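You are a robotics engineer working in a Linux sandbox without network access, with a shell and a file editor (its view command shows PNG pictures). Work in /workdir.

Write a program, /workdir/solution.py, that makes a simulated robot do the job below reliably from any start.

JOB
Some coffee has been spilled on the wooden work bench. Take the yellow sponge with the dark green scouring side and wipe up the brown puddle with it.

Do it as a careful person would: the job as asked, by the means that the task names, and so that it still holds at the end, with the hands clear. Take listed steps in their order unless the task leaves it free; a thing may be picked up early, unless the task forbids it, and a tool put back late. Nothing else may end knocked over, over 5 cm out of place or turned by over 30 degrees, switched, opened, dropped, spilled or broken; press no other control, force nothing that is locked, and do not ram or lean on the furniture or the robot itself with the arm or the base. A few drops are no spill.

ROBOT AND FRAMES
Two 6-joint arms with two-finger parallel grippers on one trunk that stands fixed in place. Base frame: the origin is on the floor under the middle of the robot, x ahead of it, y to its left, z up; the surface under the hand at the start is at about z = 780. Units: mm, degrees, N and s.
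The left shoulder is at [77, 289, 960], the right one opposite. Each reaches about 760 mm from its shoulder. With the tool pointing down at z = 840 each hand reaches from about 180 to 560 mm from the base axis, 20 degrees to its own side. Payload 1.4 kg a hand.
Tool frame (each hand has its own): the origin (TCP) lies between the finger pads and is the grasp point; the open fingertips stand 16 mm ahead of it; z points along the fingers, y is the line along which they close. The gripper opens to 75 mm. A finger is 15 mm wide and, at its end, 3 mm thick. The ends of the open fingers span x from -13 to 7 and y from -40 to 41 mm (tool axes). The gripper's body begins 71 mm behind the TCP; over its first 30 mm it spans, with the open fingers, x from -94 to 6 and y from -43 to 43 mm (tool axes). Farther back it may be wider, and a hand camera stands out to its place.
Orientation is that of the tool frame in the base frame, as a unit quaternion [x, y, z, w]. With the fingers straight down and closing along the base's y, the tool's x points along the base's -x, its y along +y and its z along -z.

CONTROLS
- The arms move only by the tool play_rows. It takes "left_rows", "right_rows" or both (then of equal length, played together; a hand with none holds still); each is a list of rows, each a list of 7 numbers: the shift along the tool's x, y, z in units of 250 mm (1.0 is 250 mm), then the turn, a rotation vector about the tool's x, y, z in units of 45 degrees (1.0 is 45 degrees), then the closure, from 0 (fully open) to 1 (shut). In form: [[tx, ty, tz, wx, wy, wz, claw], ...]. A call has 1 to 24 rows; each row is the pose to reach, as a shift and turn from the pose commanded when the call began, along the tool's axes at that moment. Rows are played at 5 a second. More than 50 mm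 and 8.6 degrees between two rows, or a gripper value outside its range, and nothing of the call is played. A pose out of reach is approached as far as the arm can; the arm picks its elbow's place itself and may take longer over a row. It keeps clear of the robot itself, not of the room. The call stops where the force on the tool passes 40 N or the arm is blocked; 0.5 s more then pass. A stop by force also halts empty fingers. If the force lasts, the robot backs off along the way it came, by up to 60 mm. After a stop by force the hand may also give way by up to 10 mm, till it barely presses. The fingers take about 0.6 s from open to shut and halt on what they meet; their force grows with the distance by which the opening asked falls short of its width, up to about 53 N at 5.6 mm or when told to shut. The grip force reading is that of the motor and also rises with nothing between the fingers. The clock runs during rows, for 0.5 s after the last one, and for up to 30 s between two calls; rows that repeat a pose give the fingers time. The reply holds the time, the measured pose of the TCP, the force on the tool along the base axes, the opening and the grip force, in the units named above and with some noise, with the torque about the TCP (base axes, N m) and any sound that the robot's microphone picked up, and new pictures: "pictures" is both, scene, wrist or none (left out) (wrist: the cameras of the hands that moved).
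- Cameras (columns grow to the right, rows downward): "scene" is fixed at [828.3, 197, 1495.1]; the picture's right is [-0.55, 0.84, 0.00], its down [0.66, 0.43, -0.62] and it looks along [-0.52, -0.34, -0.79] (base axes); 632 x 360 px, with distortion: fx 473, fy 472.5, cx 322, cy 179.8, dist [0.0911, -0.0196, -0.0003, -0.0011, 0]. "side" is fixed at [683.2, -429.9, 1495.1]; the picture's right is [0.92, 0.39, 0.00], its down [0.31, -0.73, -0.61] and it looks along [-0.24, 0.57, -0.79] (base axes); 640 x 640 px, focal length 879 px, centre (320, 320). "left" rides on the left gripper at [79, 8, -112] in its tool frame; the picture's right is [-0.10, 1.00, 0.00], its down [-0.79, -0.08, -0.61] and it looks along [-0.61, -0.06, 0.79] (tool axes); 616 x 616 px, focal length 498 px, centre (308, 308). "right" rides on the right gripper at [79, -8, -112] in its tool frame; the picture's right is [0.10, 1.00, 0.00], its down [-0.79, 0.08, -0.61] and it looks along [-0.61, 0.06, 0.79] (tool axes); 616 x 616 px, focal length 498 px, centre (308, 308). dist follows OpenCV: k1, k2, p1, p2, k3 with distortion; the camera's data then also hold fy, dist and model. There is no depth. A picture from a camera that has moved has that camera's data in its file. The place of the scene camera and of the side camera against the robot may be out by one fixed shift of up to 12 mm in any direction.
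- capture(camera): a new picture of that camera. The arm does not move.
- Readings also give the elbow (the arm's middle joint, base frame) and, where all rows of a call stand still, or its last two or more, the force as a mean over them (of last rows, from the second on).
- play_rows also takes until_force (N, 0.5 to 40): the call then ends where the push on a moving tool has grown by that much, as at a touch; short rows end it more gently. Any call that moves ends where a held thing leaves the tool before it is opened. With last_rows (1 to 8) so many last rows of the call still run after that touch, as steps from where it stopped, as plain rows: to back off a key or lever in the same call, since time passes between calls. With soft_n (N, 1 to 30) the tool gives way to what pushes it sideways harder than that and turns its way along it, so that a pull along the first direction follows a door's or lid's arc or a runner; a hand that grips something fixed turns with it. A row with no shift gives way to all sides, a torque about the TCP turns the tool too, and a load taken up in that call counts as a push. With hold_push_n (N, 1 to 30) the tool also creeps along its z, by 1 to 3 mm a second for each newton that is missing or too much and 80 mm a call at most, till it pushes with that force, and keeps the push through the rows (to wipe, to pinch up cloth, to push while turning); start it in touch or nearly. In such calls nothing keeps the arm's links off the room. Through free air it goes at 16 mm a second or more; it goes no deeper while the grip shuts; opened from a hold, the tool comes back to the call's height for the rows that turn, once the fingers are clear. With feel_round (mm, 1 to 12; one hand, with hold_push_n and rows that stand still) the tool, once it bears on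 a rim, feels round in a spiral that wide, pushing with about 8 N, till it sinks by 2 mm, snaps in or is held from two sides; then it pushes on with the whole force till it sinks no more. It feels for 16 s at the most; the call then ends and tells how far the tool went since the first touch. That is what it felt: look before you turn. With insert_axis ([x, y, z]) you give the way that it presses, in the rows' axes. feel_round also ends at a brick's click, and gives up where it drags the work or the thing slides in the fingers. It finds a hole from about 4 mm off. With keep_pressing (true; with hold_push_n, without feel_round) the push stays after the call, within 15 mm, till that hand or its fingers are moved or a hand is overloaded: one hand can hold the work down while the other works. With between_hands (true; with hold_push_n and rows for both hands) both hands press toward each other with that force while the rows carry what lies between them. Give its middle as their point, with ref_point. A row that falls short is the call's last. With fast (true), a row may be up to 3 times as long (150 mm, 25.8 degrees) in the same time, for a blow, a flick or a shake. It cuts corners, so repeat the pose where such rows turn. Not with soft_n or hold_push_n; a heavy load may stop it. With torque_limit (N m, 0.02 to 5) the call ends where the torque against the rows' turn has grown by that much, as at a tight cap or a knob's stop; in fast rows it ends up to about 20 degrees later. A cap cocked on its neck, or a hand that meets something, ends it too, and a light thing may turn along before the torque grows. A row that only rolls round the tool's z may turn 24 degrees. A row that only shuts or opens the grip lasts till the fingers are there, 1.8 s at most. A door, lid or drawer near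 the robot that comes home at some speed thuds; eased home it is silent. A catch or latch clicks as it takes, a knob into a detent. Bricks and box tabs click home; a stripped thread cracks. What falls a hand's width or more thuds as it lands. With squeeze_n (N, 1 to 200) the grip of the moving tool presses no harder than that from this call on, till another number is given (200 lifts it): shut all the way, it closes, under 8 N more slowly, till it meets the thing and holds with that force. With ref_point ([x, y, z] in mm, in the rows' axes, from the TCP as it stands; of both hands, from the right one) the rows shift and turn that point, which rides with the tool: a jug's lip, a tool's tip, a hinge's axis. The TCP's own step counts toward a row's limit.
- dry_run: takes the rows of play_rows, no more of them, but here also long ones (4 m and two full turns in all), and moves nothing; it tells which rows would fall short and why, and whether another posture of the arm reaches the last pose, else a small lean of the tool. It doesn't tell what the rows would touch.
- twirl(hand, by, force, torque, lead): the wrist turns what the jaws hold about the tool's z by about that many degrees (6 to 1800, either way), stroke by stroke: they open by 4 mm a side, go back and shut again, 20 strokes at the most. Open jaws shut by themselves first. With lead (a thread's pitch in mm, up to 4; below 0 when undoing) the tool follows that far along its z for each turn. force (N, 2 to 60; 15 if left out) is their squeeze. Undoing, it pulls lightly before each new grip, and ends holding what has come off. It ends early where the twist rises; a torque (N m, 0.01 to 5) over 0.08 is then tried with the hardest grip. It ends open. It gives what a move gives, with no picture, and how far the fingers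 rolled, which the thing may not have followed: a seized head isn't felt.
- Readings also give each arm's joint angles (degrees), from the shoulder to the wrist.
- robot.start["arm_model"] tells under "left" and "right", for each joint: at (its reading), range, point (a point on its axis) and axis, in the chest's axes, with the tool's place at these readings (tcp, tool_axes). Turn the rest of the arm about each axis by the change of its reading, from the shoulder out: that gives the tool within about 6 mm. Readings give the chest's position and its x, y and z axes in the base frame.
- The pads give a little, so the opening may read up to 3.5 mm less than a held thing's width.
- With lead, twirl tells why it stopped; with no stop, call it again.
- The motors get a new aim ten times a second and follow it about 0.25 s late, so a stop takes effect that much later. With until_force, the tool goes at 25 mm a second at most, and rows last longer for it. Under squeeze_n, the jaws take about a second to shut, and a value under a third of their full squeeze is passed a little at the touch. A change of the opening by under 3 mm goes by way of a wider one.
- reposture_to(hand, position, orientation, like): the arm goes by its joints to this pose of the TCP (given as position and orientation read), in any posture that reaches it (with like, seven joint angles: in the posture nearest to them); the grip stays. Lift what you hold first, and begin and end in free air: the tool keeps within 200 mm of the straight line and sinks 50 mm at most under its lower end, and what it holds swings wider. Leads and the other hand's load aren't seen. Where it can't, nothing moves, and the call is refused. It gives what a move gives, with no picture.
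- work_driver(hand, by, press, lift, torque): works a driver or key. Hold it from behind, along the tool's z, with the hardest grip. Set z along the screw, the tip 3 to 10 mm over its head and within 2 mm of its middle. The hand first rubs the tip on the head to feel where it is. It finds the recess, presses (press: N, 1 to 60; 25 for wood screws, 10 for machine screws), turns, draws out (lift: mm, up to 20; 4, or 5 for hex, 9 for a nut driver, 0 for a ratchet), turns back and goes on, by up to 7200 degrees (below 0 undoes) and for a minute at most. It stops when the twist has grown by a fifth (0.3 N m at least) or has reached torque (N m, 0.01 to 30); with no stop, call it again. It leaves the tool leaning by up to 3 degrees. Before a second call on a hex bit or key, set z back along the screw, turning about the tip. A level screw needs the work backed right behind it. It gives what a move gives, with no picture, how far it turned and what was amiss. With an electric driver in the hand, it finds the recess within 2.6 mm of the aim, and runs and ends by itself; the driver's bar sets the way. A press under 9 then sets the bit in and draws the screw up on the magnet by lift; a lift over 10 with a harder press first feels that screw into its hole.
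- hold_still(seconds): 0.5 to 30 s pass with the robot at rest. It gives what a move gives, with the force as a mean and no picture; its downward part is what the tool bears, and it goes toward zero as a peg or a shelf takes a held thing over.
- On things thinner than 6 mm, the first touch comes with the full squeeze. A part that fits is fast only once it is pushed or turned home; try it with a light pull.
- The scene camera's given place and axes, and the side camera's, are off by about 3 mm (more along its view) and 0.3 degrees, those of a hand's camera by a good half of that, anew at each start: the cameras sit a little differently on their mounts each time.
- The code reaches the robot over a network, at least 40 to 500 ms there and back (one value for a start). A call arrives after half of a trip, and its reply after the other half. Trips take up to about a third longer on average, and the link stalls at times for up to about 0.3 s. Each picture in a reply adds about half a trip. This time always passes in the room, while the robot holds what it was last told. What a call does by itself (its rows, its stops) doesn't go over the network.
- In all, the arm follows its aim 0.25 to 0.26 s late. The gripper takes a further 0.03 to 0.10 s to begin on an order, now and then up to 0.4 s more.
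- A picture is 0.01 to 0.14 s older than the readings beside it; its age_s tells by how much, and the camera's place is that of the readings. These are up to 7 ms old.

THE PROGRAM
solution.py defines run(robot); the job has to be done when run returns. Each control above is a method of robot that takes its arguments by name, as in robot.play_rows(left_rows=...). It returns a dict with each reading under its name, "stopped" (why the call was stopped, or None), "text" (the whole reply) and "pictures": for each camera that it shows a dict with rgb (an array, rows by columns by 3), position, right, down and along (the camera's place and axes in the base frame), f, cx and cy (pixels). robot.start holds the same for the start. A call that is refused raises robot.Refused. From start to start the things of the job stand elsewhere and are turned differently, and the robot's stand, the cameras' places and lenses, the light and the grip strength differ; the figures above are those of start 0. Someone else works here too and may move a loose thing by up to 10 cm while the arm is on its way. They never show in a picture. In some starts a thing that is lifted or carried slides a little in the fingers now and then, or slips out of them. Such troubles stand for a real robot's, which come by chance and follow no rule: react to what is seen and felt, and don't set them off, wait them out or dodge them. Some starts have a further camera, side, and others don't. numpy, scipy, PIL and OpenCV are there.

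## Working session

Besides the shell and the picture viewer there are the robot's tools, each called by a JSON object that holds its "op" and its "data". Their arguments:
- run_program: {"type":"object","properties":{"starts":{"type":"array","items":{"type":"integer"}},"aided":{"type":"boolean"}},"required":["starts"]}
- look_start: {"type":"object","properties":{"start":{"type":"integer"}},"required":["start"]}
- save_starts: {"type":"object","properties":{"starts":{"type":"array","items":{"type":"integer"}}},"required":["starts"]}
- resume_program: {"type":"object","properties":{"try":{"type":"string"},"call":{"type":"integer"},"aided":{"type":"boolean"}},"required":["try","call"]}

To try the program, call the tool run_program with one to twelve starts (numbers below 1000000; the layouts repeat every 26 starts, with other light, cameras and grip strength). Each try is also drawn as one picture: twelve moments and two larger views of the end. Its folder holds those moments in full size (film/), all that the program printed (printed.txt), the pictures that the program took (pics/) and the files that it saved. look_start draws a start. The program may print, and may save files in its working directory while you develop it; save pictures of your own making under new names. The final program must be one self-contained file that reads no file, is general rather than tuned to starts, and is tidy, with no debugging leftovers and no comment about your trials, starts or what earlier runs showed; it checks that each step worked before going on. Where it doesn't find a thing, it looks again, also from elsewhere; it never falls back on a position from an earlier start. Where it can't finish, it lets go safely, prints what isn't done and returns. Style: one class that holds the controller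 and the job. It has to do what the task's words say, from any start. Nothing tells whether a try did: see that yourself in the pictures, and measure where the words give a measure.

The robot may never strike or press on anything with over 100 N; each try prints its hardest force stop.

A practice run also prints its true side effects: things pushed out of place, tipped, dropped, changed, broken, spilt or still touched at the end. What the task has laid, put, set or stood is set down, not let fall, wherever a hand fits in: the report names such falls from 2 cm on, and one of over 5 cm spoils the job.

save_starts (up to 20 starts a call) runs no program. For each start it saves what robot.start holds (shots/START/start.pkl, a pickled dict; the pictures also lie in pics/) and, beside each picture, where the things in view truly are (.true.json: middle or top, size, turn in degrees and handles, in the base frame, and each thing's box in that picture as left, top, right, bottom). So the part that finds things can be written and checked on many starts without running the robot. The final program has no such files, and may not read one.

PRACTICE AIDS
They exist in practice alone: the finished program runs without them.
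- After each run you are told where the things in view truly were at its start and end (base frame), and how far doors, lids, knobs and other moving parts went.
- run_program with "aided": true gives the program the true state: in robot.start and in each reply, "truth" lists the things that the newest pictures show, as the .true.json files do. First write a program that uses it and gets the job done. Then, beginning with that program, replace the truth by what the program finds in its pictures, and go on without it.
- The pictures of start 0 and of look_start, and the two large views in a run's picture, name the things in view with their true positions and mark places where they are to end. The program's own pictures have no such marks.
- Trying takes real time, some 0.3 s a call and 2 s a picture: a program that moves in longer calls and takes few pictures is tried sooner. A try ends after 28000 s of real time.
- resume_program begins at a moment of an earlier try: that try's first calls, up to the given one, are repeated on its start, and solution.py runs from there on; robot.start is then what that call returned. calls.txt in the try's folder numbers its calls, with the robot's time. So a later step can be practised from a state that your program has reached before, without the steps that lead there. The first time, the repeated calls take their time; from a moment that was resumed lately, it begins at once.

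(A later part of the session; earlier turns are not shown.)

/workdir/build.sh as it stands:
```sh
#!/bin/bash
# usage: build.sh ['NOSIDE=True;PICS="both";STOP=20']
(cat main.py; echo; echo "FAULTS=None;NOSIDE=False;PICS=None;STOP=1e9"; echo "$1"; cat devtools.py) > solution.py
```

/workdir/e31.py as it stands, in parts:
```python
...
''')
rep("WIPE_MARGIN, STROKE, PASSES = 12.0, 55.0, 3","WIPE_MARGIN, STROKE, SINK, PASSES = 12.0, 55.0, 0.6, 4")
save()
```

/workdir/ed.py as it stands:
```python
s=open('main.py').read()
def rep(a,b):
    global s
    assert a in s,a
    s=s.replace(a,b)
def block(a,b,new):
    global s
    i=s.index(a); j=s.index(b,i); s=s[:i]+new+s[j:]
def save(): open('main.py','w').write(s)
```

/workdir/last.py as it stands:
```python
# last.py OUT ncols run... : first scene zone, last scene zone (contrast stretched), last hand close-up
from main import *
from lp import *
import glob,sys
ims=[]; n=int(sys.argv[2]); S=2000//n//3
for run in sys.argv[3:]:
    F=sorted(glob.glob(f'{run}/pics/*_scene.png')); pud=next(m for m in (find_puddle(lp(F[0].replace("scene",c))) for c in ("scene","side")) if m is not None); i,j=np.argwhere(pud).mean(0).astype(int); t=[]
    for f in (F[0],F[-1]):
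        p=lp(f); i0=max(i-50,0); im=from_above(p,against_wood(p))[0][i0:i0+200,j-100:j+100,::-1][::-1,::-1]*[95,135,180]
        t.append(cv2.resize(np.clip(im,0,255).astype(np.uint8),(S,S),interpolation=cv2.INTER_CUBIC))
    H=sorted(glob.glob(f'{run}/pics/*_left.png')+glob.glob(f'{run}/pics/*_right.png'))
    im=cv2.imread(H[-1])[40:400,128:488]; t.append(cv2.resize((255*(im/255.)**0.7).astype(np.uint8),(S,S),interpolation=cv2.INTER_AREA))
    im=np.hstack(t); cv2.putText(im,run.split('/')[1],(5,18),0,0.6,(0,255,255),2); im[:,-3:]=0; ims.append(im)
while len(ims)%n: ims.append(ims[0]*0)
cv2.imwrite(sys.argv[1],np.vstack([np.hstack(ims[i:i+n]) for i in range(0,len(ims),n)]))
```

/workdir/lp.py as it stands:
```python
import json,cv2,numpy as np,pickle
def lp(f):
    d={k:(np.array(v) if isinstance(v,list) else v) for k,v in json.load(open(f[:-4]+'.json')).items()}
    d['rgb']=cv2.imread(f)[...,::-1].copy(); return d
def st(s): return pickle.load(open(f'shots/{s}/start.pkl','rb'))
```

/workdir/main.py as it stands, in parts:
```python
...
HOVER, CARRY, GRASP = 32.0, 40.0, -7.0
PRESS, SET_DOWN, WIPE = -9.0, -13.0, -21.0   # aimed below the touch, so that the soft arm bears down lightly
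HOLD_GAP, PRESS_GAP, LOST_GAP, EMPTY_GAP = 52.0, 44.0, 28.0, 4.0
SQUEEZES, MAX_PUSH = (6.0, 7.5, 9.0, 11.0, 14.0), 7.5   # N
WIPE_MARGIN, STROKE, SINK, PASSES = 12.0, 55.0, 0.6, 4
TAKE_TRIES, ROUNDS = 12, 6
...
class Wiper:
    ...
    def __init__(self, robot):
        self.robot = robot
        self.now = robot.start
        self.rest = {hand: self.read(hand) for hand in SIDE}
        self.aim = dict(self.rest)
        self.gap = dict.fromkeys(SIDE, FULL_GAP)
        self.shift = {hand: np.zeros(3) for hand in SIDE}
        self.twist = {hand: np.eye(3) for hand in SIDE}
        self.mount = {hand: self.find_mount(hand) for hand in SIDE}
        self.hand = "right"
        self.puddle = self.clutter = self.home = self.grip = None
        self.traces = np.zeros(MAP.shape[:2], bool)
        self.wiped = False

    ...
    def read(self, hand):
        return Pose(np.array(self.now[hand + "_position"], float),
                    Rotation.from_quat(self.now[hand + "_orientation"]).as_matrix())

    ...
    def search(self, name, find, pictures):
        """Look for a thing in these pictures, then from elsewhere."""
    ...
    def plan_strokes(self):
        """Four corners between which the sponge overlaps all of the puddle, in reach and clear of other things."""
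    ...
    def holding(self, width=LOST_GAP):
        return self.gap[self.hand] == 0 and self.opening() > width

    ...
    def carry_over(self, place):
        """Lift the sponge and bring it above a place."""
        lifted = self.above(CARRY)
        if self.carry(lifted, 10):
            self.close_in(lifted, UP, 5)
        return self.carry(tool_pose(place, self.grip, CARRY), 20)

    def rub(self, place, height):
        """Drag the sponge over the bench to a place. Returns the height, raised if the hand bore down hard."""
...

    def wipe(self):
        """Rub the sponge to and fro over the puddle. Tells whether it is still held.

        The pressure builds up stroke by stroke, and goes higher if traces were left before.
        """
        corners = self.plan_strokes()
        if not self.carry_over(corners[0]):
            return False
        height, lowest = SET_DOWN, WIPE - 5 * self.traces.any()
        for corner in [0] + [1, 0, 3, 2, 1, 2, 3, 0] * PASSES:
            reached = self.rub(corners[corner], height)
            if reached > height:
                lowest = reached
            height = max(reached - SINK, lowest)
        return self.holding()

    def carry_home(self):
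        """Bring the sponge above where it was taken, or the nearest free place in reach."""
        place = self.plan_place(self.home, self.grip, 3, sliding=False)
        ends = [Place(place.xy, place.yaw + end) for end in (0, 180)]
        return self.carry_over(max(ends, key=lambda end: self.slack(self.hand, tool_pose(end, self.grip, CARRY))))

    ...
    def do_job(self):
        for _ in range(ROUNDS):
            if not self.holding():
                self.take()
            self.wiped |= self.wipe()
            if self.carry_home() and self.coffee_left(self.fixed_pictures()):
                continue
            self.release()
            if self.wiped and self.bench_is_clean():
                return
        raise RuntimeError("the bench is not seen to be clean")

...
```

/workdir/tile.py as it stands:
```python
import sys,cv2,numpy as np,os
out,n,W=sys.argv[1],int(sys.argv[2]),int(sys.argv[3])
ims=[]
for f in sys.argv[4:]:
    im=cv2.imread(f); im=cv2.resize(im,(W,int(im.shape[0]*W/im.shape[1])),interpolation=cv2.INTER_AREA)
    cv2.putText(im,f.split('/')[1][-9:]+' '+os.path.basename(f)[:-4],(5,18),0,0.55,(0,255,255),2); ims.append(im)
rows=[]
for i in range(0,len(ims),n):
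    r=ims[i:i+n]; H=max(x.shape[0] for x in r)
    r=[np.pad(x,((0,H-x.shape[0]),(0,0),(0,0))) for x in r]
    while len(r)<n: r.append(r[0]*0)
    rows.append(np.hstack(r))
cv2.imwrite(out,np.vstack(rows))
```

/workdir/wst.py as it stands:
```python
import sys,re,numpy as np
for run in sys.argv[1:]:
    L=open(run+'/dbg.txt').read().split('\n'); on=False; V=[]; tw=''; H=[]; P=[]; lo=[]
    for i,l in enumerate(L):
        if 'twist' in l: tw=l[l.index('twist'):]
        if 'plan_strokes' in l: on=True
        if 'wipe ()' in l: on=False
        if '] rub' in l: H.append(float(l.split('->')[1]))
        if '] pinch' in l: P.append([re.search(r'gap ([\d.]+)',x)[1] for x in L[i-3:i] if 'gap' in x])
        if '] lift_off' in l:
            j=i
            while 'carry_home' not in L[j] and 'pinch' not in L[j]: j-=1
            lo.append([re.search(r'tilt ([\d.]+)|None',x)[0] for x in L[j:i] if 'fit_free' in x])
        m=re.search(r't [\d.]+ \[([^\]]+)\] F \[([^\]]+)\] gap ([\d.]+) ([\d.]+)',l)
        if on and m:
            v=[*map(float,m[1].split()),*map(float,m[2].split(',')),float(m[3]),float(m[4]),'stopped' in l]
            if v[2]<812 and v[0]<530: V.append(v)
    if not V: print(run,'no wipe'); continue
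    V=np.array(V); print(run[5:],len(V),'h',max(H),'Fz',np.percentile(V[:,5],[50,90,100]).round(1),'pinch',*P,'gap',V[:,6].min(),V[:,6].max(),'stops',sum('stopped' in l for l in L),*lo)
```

{"op": "run_program", "data": {"starts": [272204,74,48,32,73,69,51], "aided": true}}

```text
start 272204: the program ran to its end; ended at 95 s after 77 calls; force stops 0; side effects: none; picture: runs/029_start272204/film.png
truly, at the start (base frame, mm): sponge middle [566.0, 24.0, 796.0]; sanding block middle [525.0, -105.0, 795.0], turned -28.0 degrees; printed cover middle [550.0, -230.0, 787.0], turned -98.0 degrees; build plate middle [574.0, 208.0, 783.0], turned -90.0 degrees; resin gimbal plate middle [470.0, 428.0, 790.0], turned -70.0 degrees; printed bracket middle [525.0, -355.0, 793.0], turned -75.0 degrees; box of nitrile gloves middle [600.0, 438.0, 813.0], turned -90.0 degrees
truly, at the end (base frame, mm): sponge middle [565.0, 20.0, 796.0]; sanding block middle [525.0, -105.0, 795.0], turned -28.0 degrees; printed cover middle [550.0, -230.0, 787.0], turned -98.0 degrees; build plate middle [574.0, 208.0, 783.0], turned -90.0 degrees; resin gimbal plate middle [470.0, 428.0, 790.0], turned -70.0 degrees; printed bracket middle [525.0, -355.0, 793.0], turned -75.0 degrees; box of nitrile gloves middle [600.0, 438.0, 813.0], turned -90.0 degrees
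truly, parts that move: bench scale tare button slides from 0 (shut) to 2 (open) mm: -0 at the start, -0 to -0 on the way, -0 at the end; charger start button slides from 0 (shut) to 2 (open) mm: -0 at the start, -0 to -0 on the way, -0 at the end; charger mode dial turns from 0 (shut) to 180 (open) degrees: 0 at the start, 0 to 0 on the way, 0 at the end
The coffee is wiped up.
work_withl look_closely=True grasp=True wipe=True carry_home=True coffee_left=False lift_off coffee_left=False bench_is_clean=True | calls 77 t 94.8

start 74: the program ran to its end; ended at 104 s after 73 calls; force stops 0; side effects: none; picture: runs/029_start74/film.png
truly, at the start (base frame, mm): sponge middle [556.0, -75.0, 796.0]; sanding block middle [525.0, -205.0, 795.0], turned -28.0 degrees; build plate middle [507.0, 150.0, 783.0], turned -90.0 degrees; printed cover middle [550.0, -330.0, 787.0], turned -98.0 degrees; printed bracket middle [525.0, -455.0, 793.0], turned -75.0 degrees; resin gimbal plate middle [403.0, 370.0, 790.0], turned -70.0 degrees; box of nitrile gloves middle [533.0, 380.0, 813.0], turned -90.0 degrees
truly, at the end (base frame, mm): sponge middle [557.0, -74.0, 796.0]; sanding block middle [525.0, -205.0, 795.0], turned -28.0 degrees; build plate middle [507.0, 150.0, 783.0], turned -90.0 degrees; printed cover middle [550.0, -330.0, 787.0], turned -98.0 degrees; printed bracket middle [525.0, -455.0, 793.0], turned -75.0 degrees; resin gimbal plate middle [403.0, 370.0, 790.0], turned -70.0 degrees; box of nitrile gloves middle [533.0, 380.0, 813.0], turned -90.0 degrees
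truly, parts that move: bench scale tare button slides from 0 (shut) to 2 (open) mm: -0 at the start, -0 to -0 on the way, -0 at the end; charger start button slides from 0 (shut) to 2 (open) mm: -0 at the start, -0 to -0 on the way, -0 at the end; charger mode dial turns from 0 (shut) to 180 (open) degrees: 0 at the start, 0 to 0 on the way, 0 at the end
The coffee is wiped up.
work_withr look_closely=True grasp=True wipe=True carry_home=True coffee_left=False lift_off coffee_left=False bench_is_clean=True | calls 73 t 103.1

start 48: the program ran to its end; ended at 98 s after 79 calls; force stops 0; side effects: none; picture: runs/029_start48/film.png
truly, at the start (base frame, mm): sponge middle [556.0, -75.0, 796.0]; sanding block middle [525.0, -205.0, 795.0], turned -28.0 degrees; build plate middle [507.0, 150.0, 783.0], turned -90.0 degrees; printed cover middle [550.0, -330.0, 787.0], turned -98.0 degrees; resin gimbal plate middle [403.0, 370.0, 790.0], turned -70.0 degrees; printed bracket middle [525.0, -455.0, 793.0], turned -75.0 degrees; box of nitrile gloves middle [533.0, 380.0, 813.0], turned -90.0 degrees; bench scale tare button middle [697.0, -15.0, 799.0], slid to -0.0 (shut 0.0, open 2.0); printed bracket middle [610.0, -500.0, 793.0], turned -35.0 degrees; glue stick middle [723.0, 215.0, 828.0], turned -90.0 degrees
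truly, at the end (base frame, mm): sponge middle [555.0, -72.0, 796.0]; sanding block middle [525.0, -205.0, 795.0], turned -28.0 degrees; build plate middle [507.0, 150.0, 783.0], turned -90.0 degrees; printed cover middle [550.0, -330.0, 787.0], turned -98.0 degrees; resin gimbal plate middle [403.0, 370.0, 790.0], turned -70.0 degrees; printed bracket middle [525.0, -455.0, 793.0], turned -75.0 degrees; box of nitrile gloves middle [533.0, 380.0, 813.0], turned -90.0 degrees; bench scale tare button middle [697.0, -15.0, 799.0], slid to -0.0 (shut 0.0, open 2.0); printed bracket middle [610.0, -500.0, 793.0], turned -35.0 degrees; glue stick middle [723.0, 215.0, 828.0], turned -90.0 degrees
truly, parts that move: bench scale tare button slides from 0 (shut) to 2 (open) mm: -0 at the start, -0 to -0 on the way, -0 at the end; charger start button slides from 0 (shut) to 2 (open) mm: -0 at the start, -0 to -0 on the way, -0 at the end; charger mode dial turns from 0 (shut) to 180 (open) degrees: 0 at the start, 0 to 0 on the way, 0 at the end
The coffee is wiped up.
work_withr look_closely=True grasp=True wipe=True carry_home=True coffee_left=False lift_off coffee_left=False bench_is_clean=True | calls 79 t 97.4

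start 32: the program ran to its end; ended at 98 s after 73 calls; force stops 0; side effects: none; picture: runs/029_start32/film.png
truly, at the start (base frame, mm): sponge middle [543.0, -33.0, 796.0]; build plate middle [508.0, 150.0, 783.0], turned -90.0 degrees; sanding block middle [525.0, -205.0, 795.0], turned -28.0 degrees; resin gimbal plate middle [404.0, 370.0, 790.0], turned -70.0 degrees; printed cover middle [550.0, -330.0, 787.0], turned -98.0 degrees; box of nitrile gloves middle [534.0, 380.0, 813.0], turned -90.0 degrees; bench scale tare button middle [698.0, -15.0, 799.0], slid to -0.0 (shut 0.0, open 2.0); printed bracket middle [525.0, -455.0, 793.0], turned -75.0 degrees; glue stick middle [724.0, 215.0, 828.0], turned -90.0 degrees
truly, at the end (base frame, mm): sponge middle [542.0, -29.0, 796.0]; build plate middle [508.0, 150.0, 783.0], turned -90.0 degrees; sanding block middle [525.0, -205.0, 795.0], turned -28.0 degrees; resin gimbal plate middle [404.0, 370.0, 790.0], turned -70.0 degrees; printed cover middle [550.0, -330.0, 787.0], turned -98.0 degrees; box of nitrile gloves middle [534.0, 380.0, 813.0], turned -90.0 degrees; bench scale tare button middle [698.0, -15.0, 799.0], slid to -0.0 (shut 0.0, open 2.0); printed bracket middle [525.0, -455.0, 793.0], turned -75.0 degrees; glue stick middle [724.0, 215.0, 828.0], turned -90.0 degrees
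truly, parts that move: bench scale tare button slides from 0 (shut) to 2 (open) mm: -0 at the start, -0 to -0 on the way, -0 at the end; charger start button slides from 0 (shut) to 2 (open) mm: -0 at the start, -0 to -0 on the way, -0 at the end
The coffee is wiped up.
work_withr look_closely=True grasp=True wipe=True carry_home=True coffee_left=False lift_off coffee_left=False bench_is_clean=True | calls 73 t 96.8

start 73: the program ran to its end; ended at 96 s after 74 calls; force stops 0; side effects: none; picture: runs/029_start73/film.png
truly, at the start (base frame, mm): sponge middle [560.0, -4.0, 796.0]; sanding block middle [525.0, -155.0, 795.0], turned -28.0 degrees; printed cover middle [550.0, -280.0, 787.0], turned -98.0 degrees; printed bracket middle [525.0, -405.0, 793.0], turned -75.0 degrees; build plate middle [574.0, 165.0, 783.0], turned -90.0 degrees; resin gimbal plate middle [470.0, 385.0, 790.0], turned -70.0 degrees
truly, at the end (base frame, mm): sponge middle [561.0, -2.0, 796.0]; sanding block middle [525.0, -155.0, 795.0], turned -28.0 degrees; printed cover middle [550.0, -280.0, 787.0], turned -98.0 degrees; printed bracket middle [525.0, -405.0, 793.0], turned -75.0 degrees; build plate middle [574.0, 165.0, 783.0], turned -90.0 degrees; resin gimbal plate middle [470.0, 385.0, 790.0], turned -70.0 degrees
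truly, parts that move: bench scale tare button slides from 0 (shut) to 2 (open) mm: -0 at the start, -0 to -0 on the way, -0 at the end; charger start button slides from 0 (shut) to 2 (open) mm: -0 at the start, -0 to -0 on the way, -0 at the end; charger mode dial turns from 0 (shut) to 180 (open) degrees: 0 at the start, 0 to 0 on the way, 0 at the end
The coffee is wiped up.
work_withr look_closely=True grasp=True wipe=True carry_home=True coffee_left=False lift_off coffee_left=False bench_is_clean=True | calls 74 t 95.5

start 69: the program ran to its end; ended at 109 s after 85 calls; force stops 0; side effects: none; picture: runs/029_start69/film.png
truly, at the start (base frame, mm): sponge middle [524.0, 47.0, 796.0]; build plate middle [574.0, 227.0, 783.0], turned -90.0 degrees; resin gimbal plate middle [470.0, 447.0, 790.0], turned -70.0 degrees; sanding block middle [525.0, -155.0, 795.0], turned -28.0 degrees; box of nitrile gloves middle [600.0, 457.0, 813.0], turned -90.0 degrees; printed cover middle [550.0, -280.0, 787.0], turned -98.0 degrees
truly, at the end (base frame, mm): sponge middle [526.0, 50.0, 796.0]; build plate middle [574.0, 227.0, 783.0], turned -90.0 degrees; resin gimbal plate middle [470.0, 447.0, 790.0], turned -70.0 degrees; sanding block middle [525.0, -155.0, 795.0], turned -28.0 degrees; box of nitrile gloves middle [600.0, 457.0, 813.0], turned -90.0 degrees; printed cover middle [550.0, -280.0, 787.0], turned -98.0 degrees
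truly, parts that move: bench scale tare button slides from 0 (shut) to 2 (open) mm: -0 at the start, -0 to -0 on the way, -0 at the end; charger start button slides from 0 (shut) to 2 (open) mm: -0 at the start, -0 to -0 on the way, -0 at the end; charger mode dial turns from 0 (shut) to 180 (open) degrees: 0 at the start, 0 to 0 on the way, 0 at the end
The coffee is wiped up.
work_withl look_closely=True grasp=True wipe=True carry_home=True coffee_left=False lift_off coffee_left=False bench_is_clean=True | calls 85 t 108.1

start 51: the program ran to its end; ended at 113 s after 70 calls; force stops 0; side effects: none; picture: runs/029_start51/film.png
truly, at the start (base frame, mm): sponge middle [592.0, -53.0, 796.0]; build plate middle [555.0, 150.0, 783.0], turned -90.0 degrees; resin gimbal plate middle [451.0, 370.0, 790.0], turned -70.0 degrees; sanding block middle [575.0, -205.0, 795.0], turned -28.0 degrees; box of nitrile gloves middle [581.0, 380.0, 813.0], turned -90.0 degrees; printed cover middle [600.0, -330.0, 787.0], turned -98.0 degrees
truly, at the end (base frame, mm): sponge middle [590.0, -52.0, 796.0]; build plate middle [555.0, 150.0, 783.0], turned -90.0 degrees; resin gimbal plate middle [451.0, 370.0, 790.0], turned -70.0 degrees; sanding block middle [575.0, -205.0, 795.0], turned -28.0 degrees; printed cover middle [600.0, -330.0, 787.0], turned -98.0 degrees; box of nitrile gloves middle [581.0, 380.0, 813.0], turned -90.0 degrees
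truly, parts that move: bench scale tare button slides from 0 (shut) to 2 (open) mm: -0 at the start, -0 to -0 on the way, -0 at the end; charger start button slides from 0 (shut) to 2 (open) mm: -0 at the start, -0 to -0 on the way, -0 at the end; charger mode dial turns from 0 (shut) to 180 (open) degrees: 0 at the start, 0 to 0 on the way, 0 at the end
The coffee is wiped up.
work_withr look_closely=True grasp=True wipe=True carry_home=True coffee_left=False lift_off coffee_left=False bench_is_clean=True | calls 70 t 111.1
```

```bash
cd /workdir && python wst.py runs/029_* | cut -c1-150; python last.py pics/v2.png 3 runs/029_*
```

```text
029_start272204 32 h -13.0 Fz [ 2.   4.5 22. ] pinch ['55.5', '54.2', '47.3'] gap 42.8 45.5 stops 0 ['tilt 0.4', 'tilt 0.1']
029_start32 31 h -13.0 Fz [1.5 3.9 4.9] pinch ['54.4', '49.1'] gap 49.2 49.2 stops 0 ['tilt 0.2', 'tilt 0.1']
029_start48 35 h -13.0 Fz [ 2.   3.8 17.8] pinch ['55.9', '52.1', '51.1'] gap 50.6 51.1 stops 0 ['tilt 0.4', 'tilt 0.2']
029_start51 28 h -13.0 Fz [0.2 2.9 3.4] pinch ['55.3', '51.7'] gap 51.7 51.7 stops 0 ['tilt 0.3', 'tilt 0.1']
029_start69 33 h -13.0 Fz [1.5 3.  3.8] pinch ['52.6', '49.3'] gap 49.2 49.6 stops 0 ['tilt 0.4', 'tilt 18.9', 'tilt 21.2', 'tilt 0.1']
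029_start73 29 h -13.0 Fz [1.1 3.2 5.3] pinch ['55.4', '52.1', '47.6'] gap 47.4 47.7 stops 0 ['tilt 0.3', 'tilt 0.1']
029_start74 32 h -13.0 Fz [ 1.2  3.9 13.3] pinch ['55.8', '52.2', '49.3'] gap 46.1 49.3 stops 0 ['tilt 0.3', 'tilt 0.2']
```

```bash
cd /workdir && for s in 272204 48 74; do echo == $s; sed -n '/plan_strokes/,/wipe ()/p' runs/029_start$s/dbg.txt | python -c "
import sys,re
L=sys.stdin.read().split('\n')
print(L[0][:200])
idx=[i for i,l in enumerate(L) if (m:=re.search(r'F \[([^\]]+)\]',l)) and float(m[1].split(',')[2])>7.5]
S=sorted({j for i in idx for j in range(i-2,i+4)})
for j in S: print(L[j][:120])
print([l.split('->')[1] for l in L if '] rub' in l])
"; done; sed -n '/carry_home/,/lift_off/p' runs/029_start69/dbg.txt | cut -c1-210; sed -n '/wipe ()/,/carry_home/p' runs/029_start69/dbg.txt | cut -c1-200;  sed -n '/] hover/,/plan_strokes/p' runs/029_start69/dbg.txt | cut -c1-200
```

```text
== 272204
[22] plan_strokes () -> (Place([395.2  44.9] -40.6), Place([436.9   9.1] -40.6), Place([409.5 -22.9] -40.6), Place([367.8  12.9] -40.6)) 
[41]     l 2 t 52.5 [398.2  44.6 804.4] F [0.1, -3.8, 2.3] gap 42.9 7.5 
[41] rub (Place([395.2  44.9] -40.6), -17.8) -> -17.8 
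[42]     l 8 t 54.7 [402.7  36.9 801. ] F [-17.7, 12.1, 22.0] gap 42.8 7.4 
[43]     l 1 t 55.5 [402.5  36.7 801.2] F [-14.8, 11.3, 20.1] gap 42.9 7.0 
[44]     l 1 t 56.2 [410.8  31.2 802.1] F [-12.8, 10.2, 14.9] gap 42.8 6.7 
[44] rub (Place([436.9   9.1] -40.6), -13.0) -> -13.0 
[44] rub (Place([436.9   9.1] -40.6), -15.4) -> -13.0 
[44] rub (Place([436.9   9.1] -40.6), -18.4) -> -13.0 
[' -13.0 ', ' -13.6 ', ' -14.2 ', ' -14.8 ', ' -15.4 ', ' -16.0 ', ' -16.6 ', ' -17.2 ', ' -17.8 ', ' -13.0 ', ' -13.0 ', ' -13.0 ', ' -13.0 ', ' -13.0 ', ' -13.0 ', ' -13.0 ', ' -13.0 ', ' -13.0 ', ' -13.0 ']
== 48
[21] plan_strokes () -> (Place([359.7 -94.7] 31.4), Place([406.6 -66. ] 31.4), Place([ 428.8 -102.4] 31.4), Place([ 381.9 -131.1] 31.4)) 
[46]     r 1 t 59.9 [ 384.  -131.4  801. ] F [4.1, 3.4, 0.8] gap 50.6 5.8 
[46] rub (Place([ 381.9 -131.1] 31.4), -19.6) -> -19.6 
[47]     r 9 t 62.2 [ 392.7 -122.   799.1] F [-14.7, -7.1, 17.8] gap 50.6 5.2 
[48]     r 1 t 63.0 [ 392.7 -121.9  799.4] F [-13.3, -6.0, 15.8] gap 50.6 4.8 
[49]     r 1 t 63.8 [ 418.6 -109.7  801.1] F [-5.8, -3.2, 3.7] gap 50.6 5.3 
[50]     r 2 t 64.8 [434.7 -99.8 801.9] F [-4.4, -2.8, 2.9] gap 50.6 5.8 
[51]     r 2 t 65.8 [ 434.2 -100.2  801.1] F [3.3, 0.9, 1.2] gap 50.8 5.1 
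[' -13.0 ', ' -13.6 ', ' -14.2 ', ' -14.8 ', ' -15.4 ', ' -16.0 ', ' -16.6 ', ' -17.2 ', ' -17.8 ', ' -18.4 ', ' -19.0 ', ' -19.6 ', ' -14.2 ', ' -14.2 ', ' -14.2 ', ' -14.2 ', ' -14.2 ', ' -14.2 ', ' -14.2 ']
== 74
[19] plan_strokes () -> (Place([372.4 -97.7] 19.6), Place([424.2 -79.2] 19.6), Place([ 437.4 -116.2] 19.6), Place([ 385.6 -134.7] 19.6)) 
[42]     r 1 t 63.4 [ 386.3 -137.8  800.2] F [3.7, 2.9, -0.4] gap 49.3 5.6 
[42] rub (Place([ 385.6 -134.7] 19.6), -19.6) -> -19.6 
[43]     r 9 t 66.4 [ 410.8 -125.5  798.1] F [-10.2, -3.5, 13.3] gap 46.2 6.7 
[44]     r 1 t 67.4 [ 410.8 -125.5  798.4] F [-7.0, -2.6, 10.6] gap 46.2 6.9 
[45]     r 1 t 68.3 [ 424.8 -118.9  800.5] F [-6.5, -1.3, 3.8] gap 46.1 7.2 
[46]     r 2 t 69.4 [ 442.8 -113.6  802. ] F [-4.8, -1.7, 1.8] gap 46.1 6.4 
[47]     r 1 t 70.3 [ 442.6 -113.7  800.9] F [2.7, 1.7, 0.7] gap 46.1 6.9 
[' -13.0 ', ' -13.6 ', ' -14.2 ', ' -14.8 ', ' -15.4 ', ' -16.0 ', ' -16.6 ', ' -17.2 ', ' -17.8 ', ' -18.4 ', ' -19.0 ', ' -19.6 ', ' -14.2 ', ' -14.2 ', ' -14.2 ', ' -14.2 ', ' -14.2 ', ' -14.2 ', ' -14.2 ']
[57] carry_home () -> True 
[58]     capture {'camera': 'scene'} ([523.0, 47.0, 846.0], 864.0, None)
[58] find_traces  -> mask(0 at 0) 
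[59]     capture {'camera': 'side'} ([523.0, 47.0, 846.0], 864.0, None)
[59] find_traces  -> mask(0 at 0) 
[59] coffee_left (<generator object Wiper.fixed_pictures a) -> False 
[60]     l 7 t 81.3 [518.2  49.1 806.5] F [3.4, -3.2, 1.5] gap 49.4 4.5 
[61]     l 3 t 82.7 [517.4  49.3 804.7] F [-3.8, 2.7, 0.8] gap 74.9 0.0 
[62]     capture {'camera': 'left'} ([525.0, 46.0, 796.0], 812.0, None)
[62] fit_free  -> Pose([519.5  49.9 811.4] yaw 23.2 tilt 0.4) tcp in sponge [-2.2  0.2 -6.8]
[63]     l 5 t 84.5 [513.6  52.1 826.8] F [0.5, 0.9, -3.3] gap 74.9 0.1 
[64]     l 3 t 85.7 [513.8  52.1 843.6] F [-0.3, -0.5, -2.0] gap 74.9 0.0 
[65]     capture {'camera': 'left'} ([528.0, 44.0, 812.0], 841.0, None)
[65] fit_free  -> Pose([519.5  51.5 827.4] yaw 25.8 tilt 18.9) tcp in sponge [-1.8 -1.6 17. ]
[66]     l 5 t 87.5 [518.6  48.9 826.3] F [1.7, -0.9, 2.0] gap 74.9 0.0 
[67]     l 3 t 88.7 [519.   49.4 803.6] F [-4.4, 3.1, 1.5] gap 74.9 0.1 
[68]     l 2 t 89.7 [518.3  52.5 797.2] F [8.7, -8.1, 0.0] gap 74.9 0.1 
[69]     l 6 t 91.5 [509.8  61.2 830.5] F [0.3, 0.1, -1.9] gap 74.9 0.0 
[70]     l 2 t 92.6 [510.   61.2 844.6] F [0.4, 0.2, -2.1] gap 74.9 0.0 
[71]     capture {'camera': 'left'} ([524.0, 53.0, 814.0], 845.0, None)
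[71] fit_free  -> Pose([514.3  59.7 828.8] yaw 28.7 tilt 21.2) tcp in sponge [ 0.9 -1.1 16.3]
[72]     l 5 t 94.4 [515.6  57.6 824.3] F [-2.2, 1.0, 2.1] gap 74.9 0.1 
[73]     l 3 t 95.6 [516.1  56.8 806.5] F [-0.9, -1.1, 3.2] gap 74.9 0.1 
[74]     l 2 t 96.6 [519.1  52.4 802. ] F [-9.0, 6.9, 0.6] gap 74.9 0.0 
[75]     l 6 t 98.4 [515.4  53.7 828.3] F [-0.6, 0.0, -2.3] gap 74.9 0.0 
[76]     l 2 t 99.4 [515.4  54.4 844.7] F [-4.6, 4.7, -3.3] gap 74.9 0.0 
[77]     capture {'camera': 'left'} ([526.0, 50.0, 796.0], 812.0, None)
[77] fit_free  -> Pose([520.9  53.7 812.7] yaw 27.1 tilt 0.1) tcp in sponge [-4.6  3.2 32. ]
[77] lift_off (Place([519.5  49.9] 23.2)) -> None 
[54] wipe () -> True 
[54] plan_place (Place([519.8  51.9] 23.5), (0, 30, 2), 3) -> Place([519.8  51.9] 23.5) 
[55]     l 7 t 75.3 [399.3  -1.6 843.4] F [-3.8, 2.2, -3.0] gap 49.4 5.1 
[56]     l 2 t 76.3 [399.   -1.9 852.2] F [-0.2, 0.2, -2.7] gap 49.4 4.5 
[57]     l 10 t 78.9 [515.9  51.  855.4] F [-8.0, 6.4, -1.3] gap 49.4 5.1 
[57] carry_home () -> True 
[13] hover (Place([521.6  50.3] 23.1), (0, 30, 2), 1.5) -> Place([519.8  51.9] 23.5) 
[14]     l 6 t 15.0 [517.7  47.6 809.2] F [-3.7, 1.3, 0.5] gap 74.9 0.1 
[15]     l 1 t 15.9 [518.5  47.4 805.8] F [0.3, -0.8, 1.6] gap 74.9 0.0 
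[16]     capture {'camera': 'left'} ([524.0, 47.0, 796.0], 812.0, None)
[16] fit_free  -> Pose([518.7  51.4 811.5] yaw 23.6 tilt 0.4) tcp in sponge [-1.9 -3.6 -5.7]
[17]     l 3 t 19.0 [518.   47.4 803.4] F [-1.4, -0.6, 1.9] gap 52.6 4.6 
[18]     l 3 t 20.2 [517.9  47.  803.5] F [0.8, -1.2, 1.5] gap 49.3 4.8 
[18] pinch () -> None 
[18] grasp (Place([521.6  50.3] 23.1), (0, 30, 2)) -> True 
[18] plan_strokes () -> (Place([399.   -5.5] -44.8), Place([438.  -44.3] -44.8), Place([411.4 -71.1] -44.8), Place([372.4 -32.3] -44.8)) 
```

View /workdir/pics/v2.png

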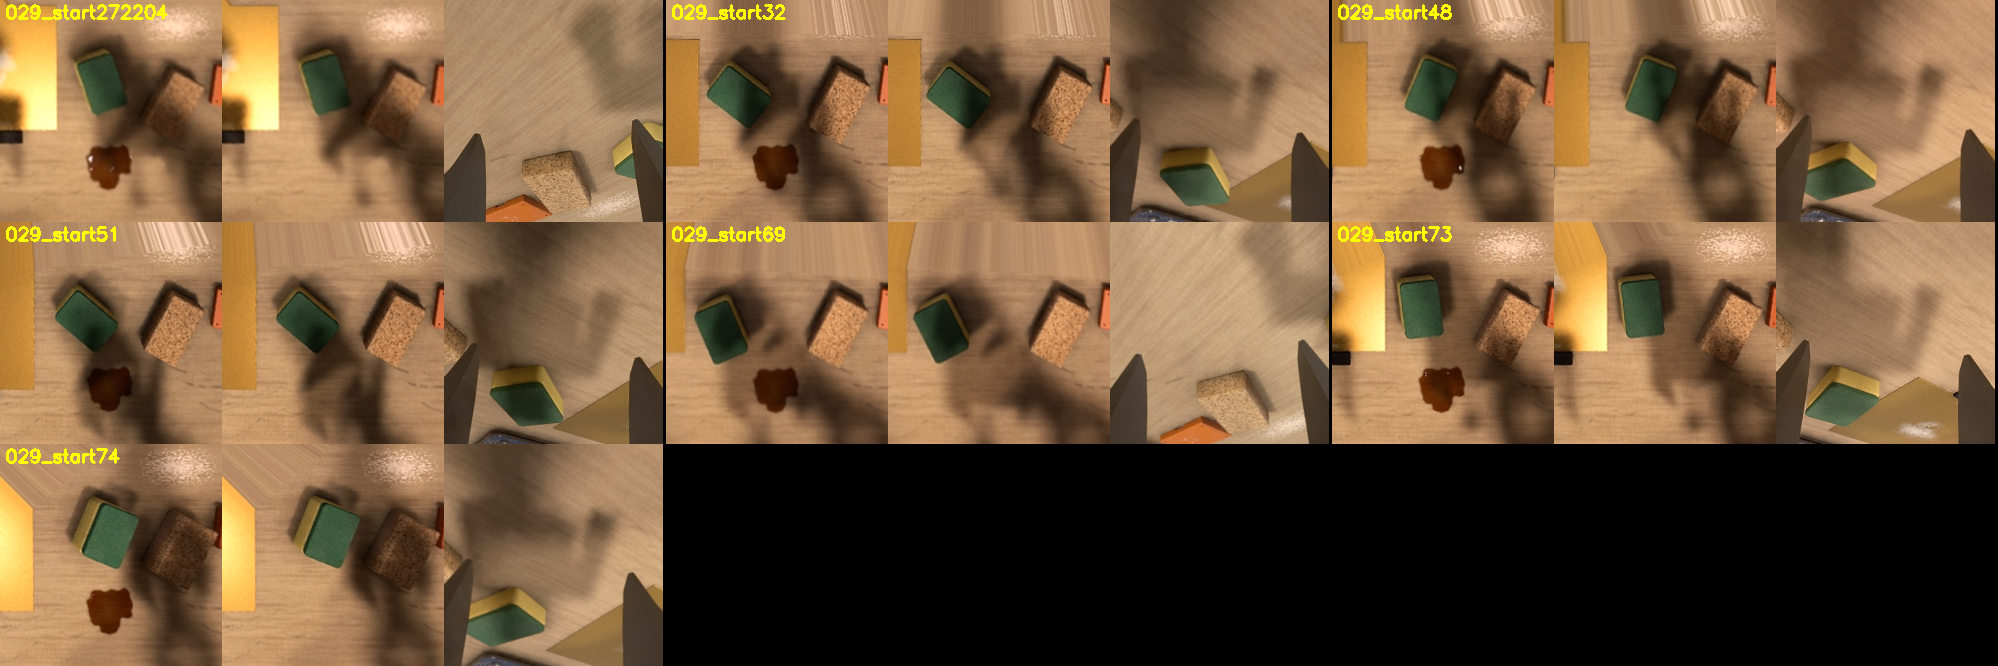

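```bash
cd /workdir && ls runs/029_start69/pics/*.png runs/029_start69/film | tr '\n' ' '; F=$(ls runs/029_start69/pics/*_left.png | tail -5 | head -4); python tile.py pics/v3.png 2 760 $F; python -c "
import cv2,numpy as np
im=cv2.imread('pics/v3.png'); print(im.shape); cv2.imwrite('pics/v3b.png',(255*(im/255.)**0.6).astype(np.uint8))"
```

```text
runs/029_start69/pics/000_left.png runs/029_start69/pics/000_right.png runs/029_start69/pics/000_scene.png runs/029_start69/pics/000_side.png runs/029_start69/pics/001_scene.png runs/029_start69/pics/002_side.png runs/029_start69/pics/005_left.png runs/029_start69/pics/008_left.png runs/029_start69/pics/010_scene.png runs/029_start69/pics/012_left.png runs/029_start69/pics/014_left.png runs/029_start69/pics/018_left.png runs/029_start69/pics/071_scene.png runs/029_start69/pics/072_side.png runs/029_start69/pics/075_left.png runs/029_start69/pics/079_left.png runs/029_start69/pics/086_left.png runs/029_start69/pics/093_left.png runs/029_start69/pics/097_left.png runs/029_start69/pics/101_scene.png runs/029_start69/pics/102_side.png runs/029_start69/pics/103_scene.png  runs/029_start69/film: 00_0s.png 01_6s.png 02_15s.png 03_32s.png 04_42s.png 05_54s.png 06_65s.png 07_79s.png 08_85s.png 09_101s.png 10_108s.png 11_109s.png (1520, 1520, 3)
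```

View /workdir/pics/v3b.png

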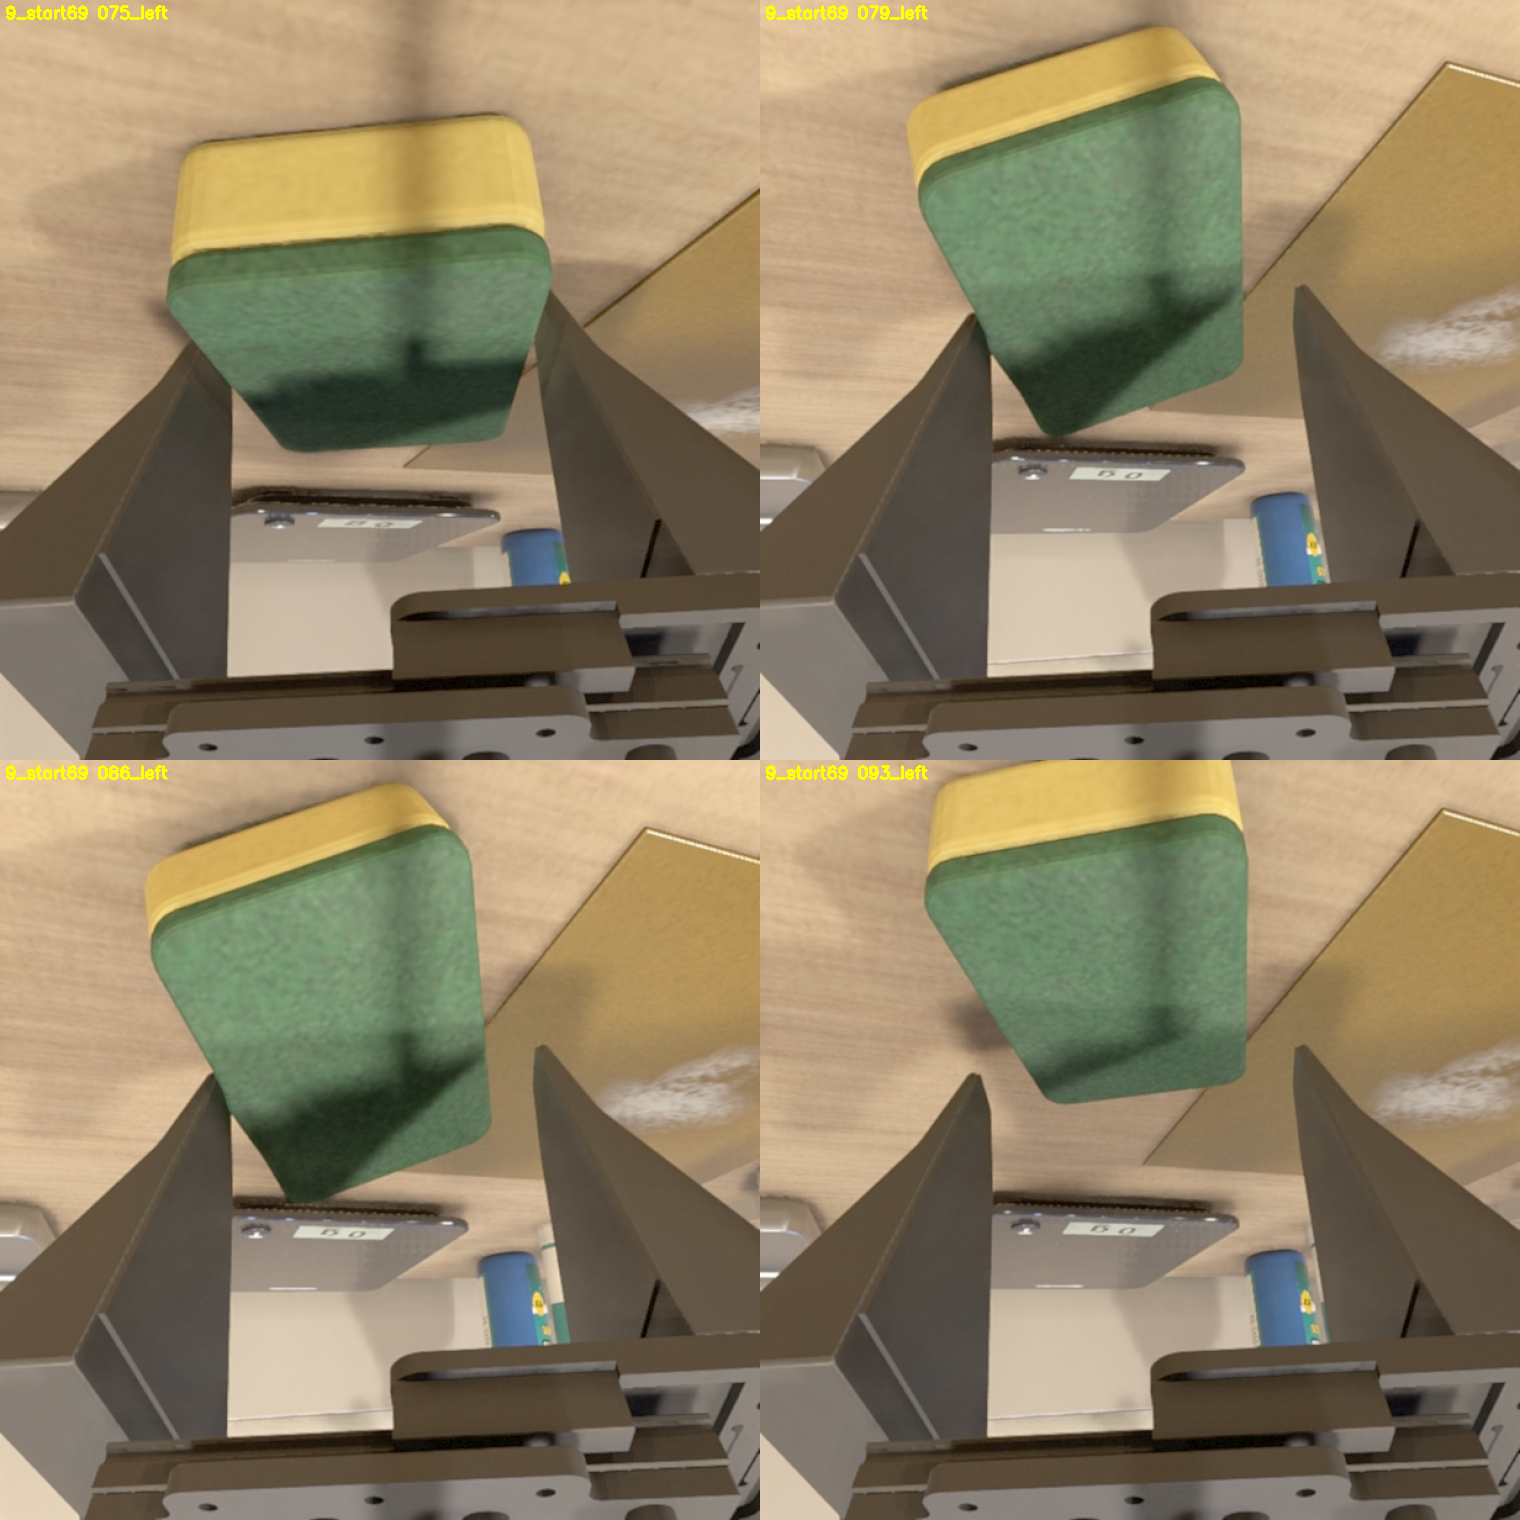

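```bash
cd /workdir && cat > e32.py <<'EOF'
from ed import *
block('''    def wipe(self):''','''    def carry_home(self):''','''    def wipe(self):
        """Rub the sponge to and fro over the puddle, harder if once was not enough. Tells whether it is still held."""
        corners = self.plan_strokes()
        if not self.carry_over(corners[0]):
            return False
        height = WIPE - 4 * min(self.wipes, 3)
        for corner in [0] + [1, 0, 3, 2, 1, 2, 3, 0] * PASSES:
            height = self.rub(corners[corner], height)
        return self.holding()

''')
rep("WIPE_MARGIN, STROKE, SINK, PASSES = 12.0, 55.0, 0.6, 4","WIPE_MARGIN, STROKE, PASSES = 12.0, 55.0, 3")
rep("-9.0, -13.0, -21.0","-9.0, -13.0, -16.0")
rep("self.wiped = False","self.wipes = 0")
rep("self.wiped |= self.wipe()","self.wipes += self.wipe()")
rep("self.wiped","self.wipes")
save()
EOF
python e32.py && ./build.sh 'PASSES=1'
```

```text
(no output)
```

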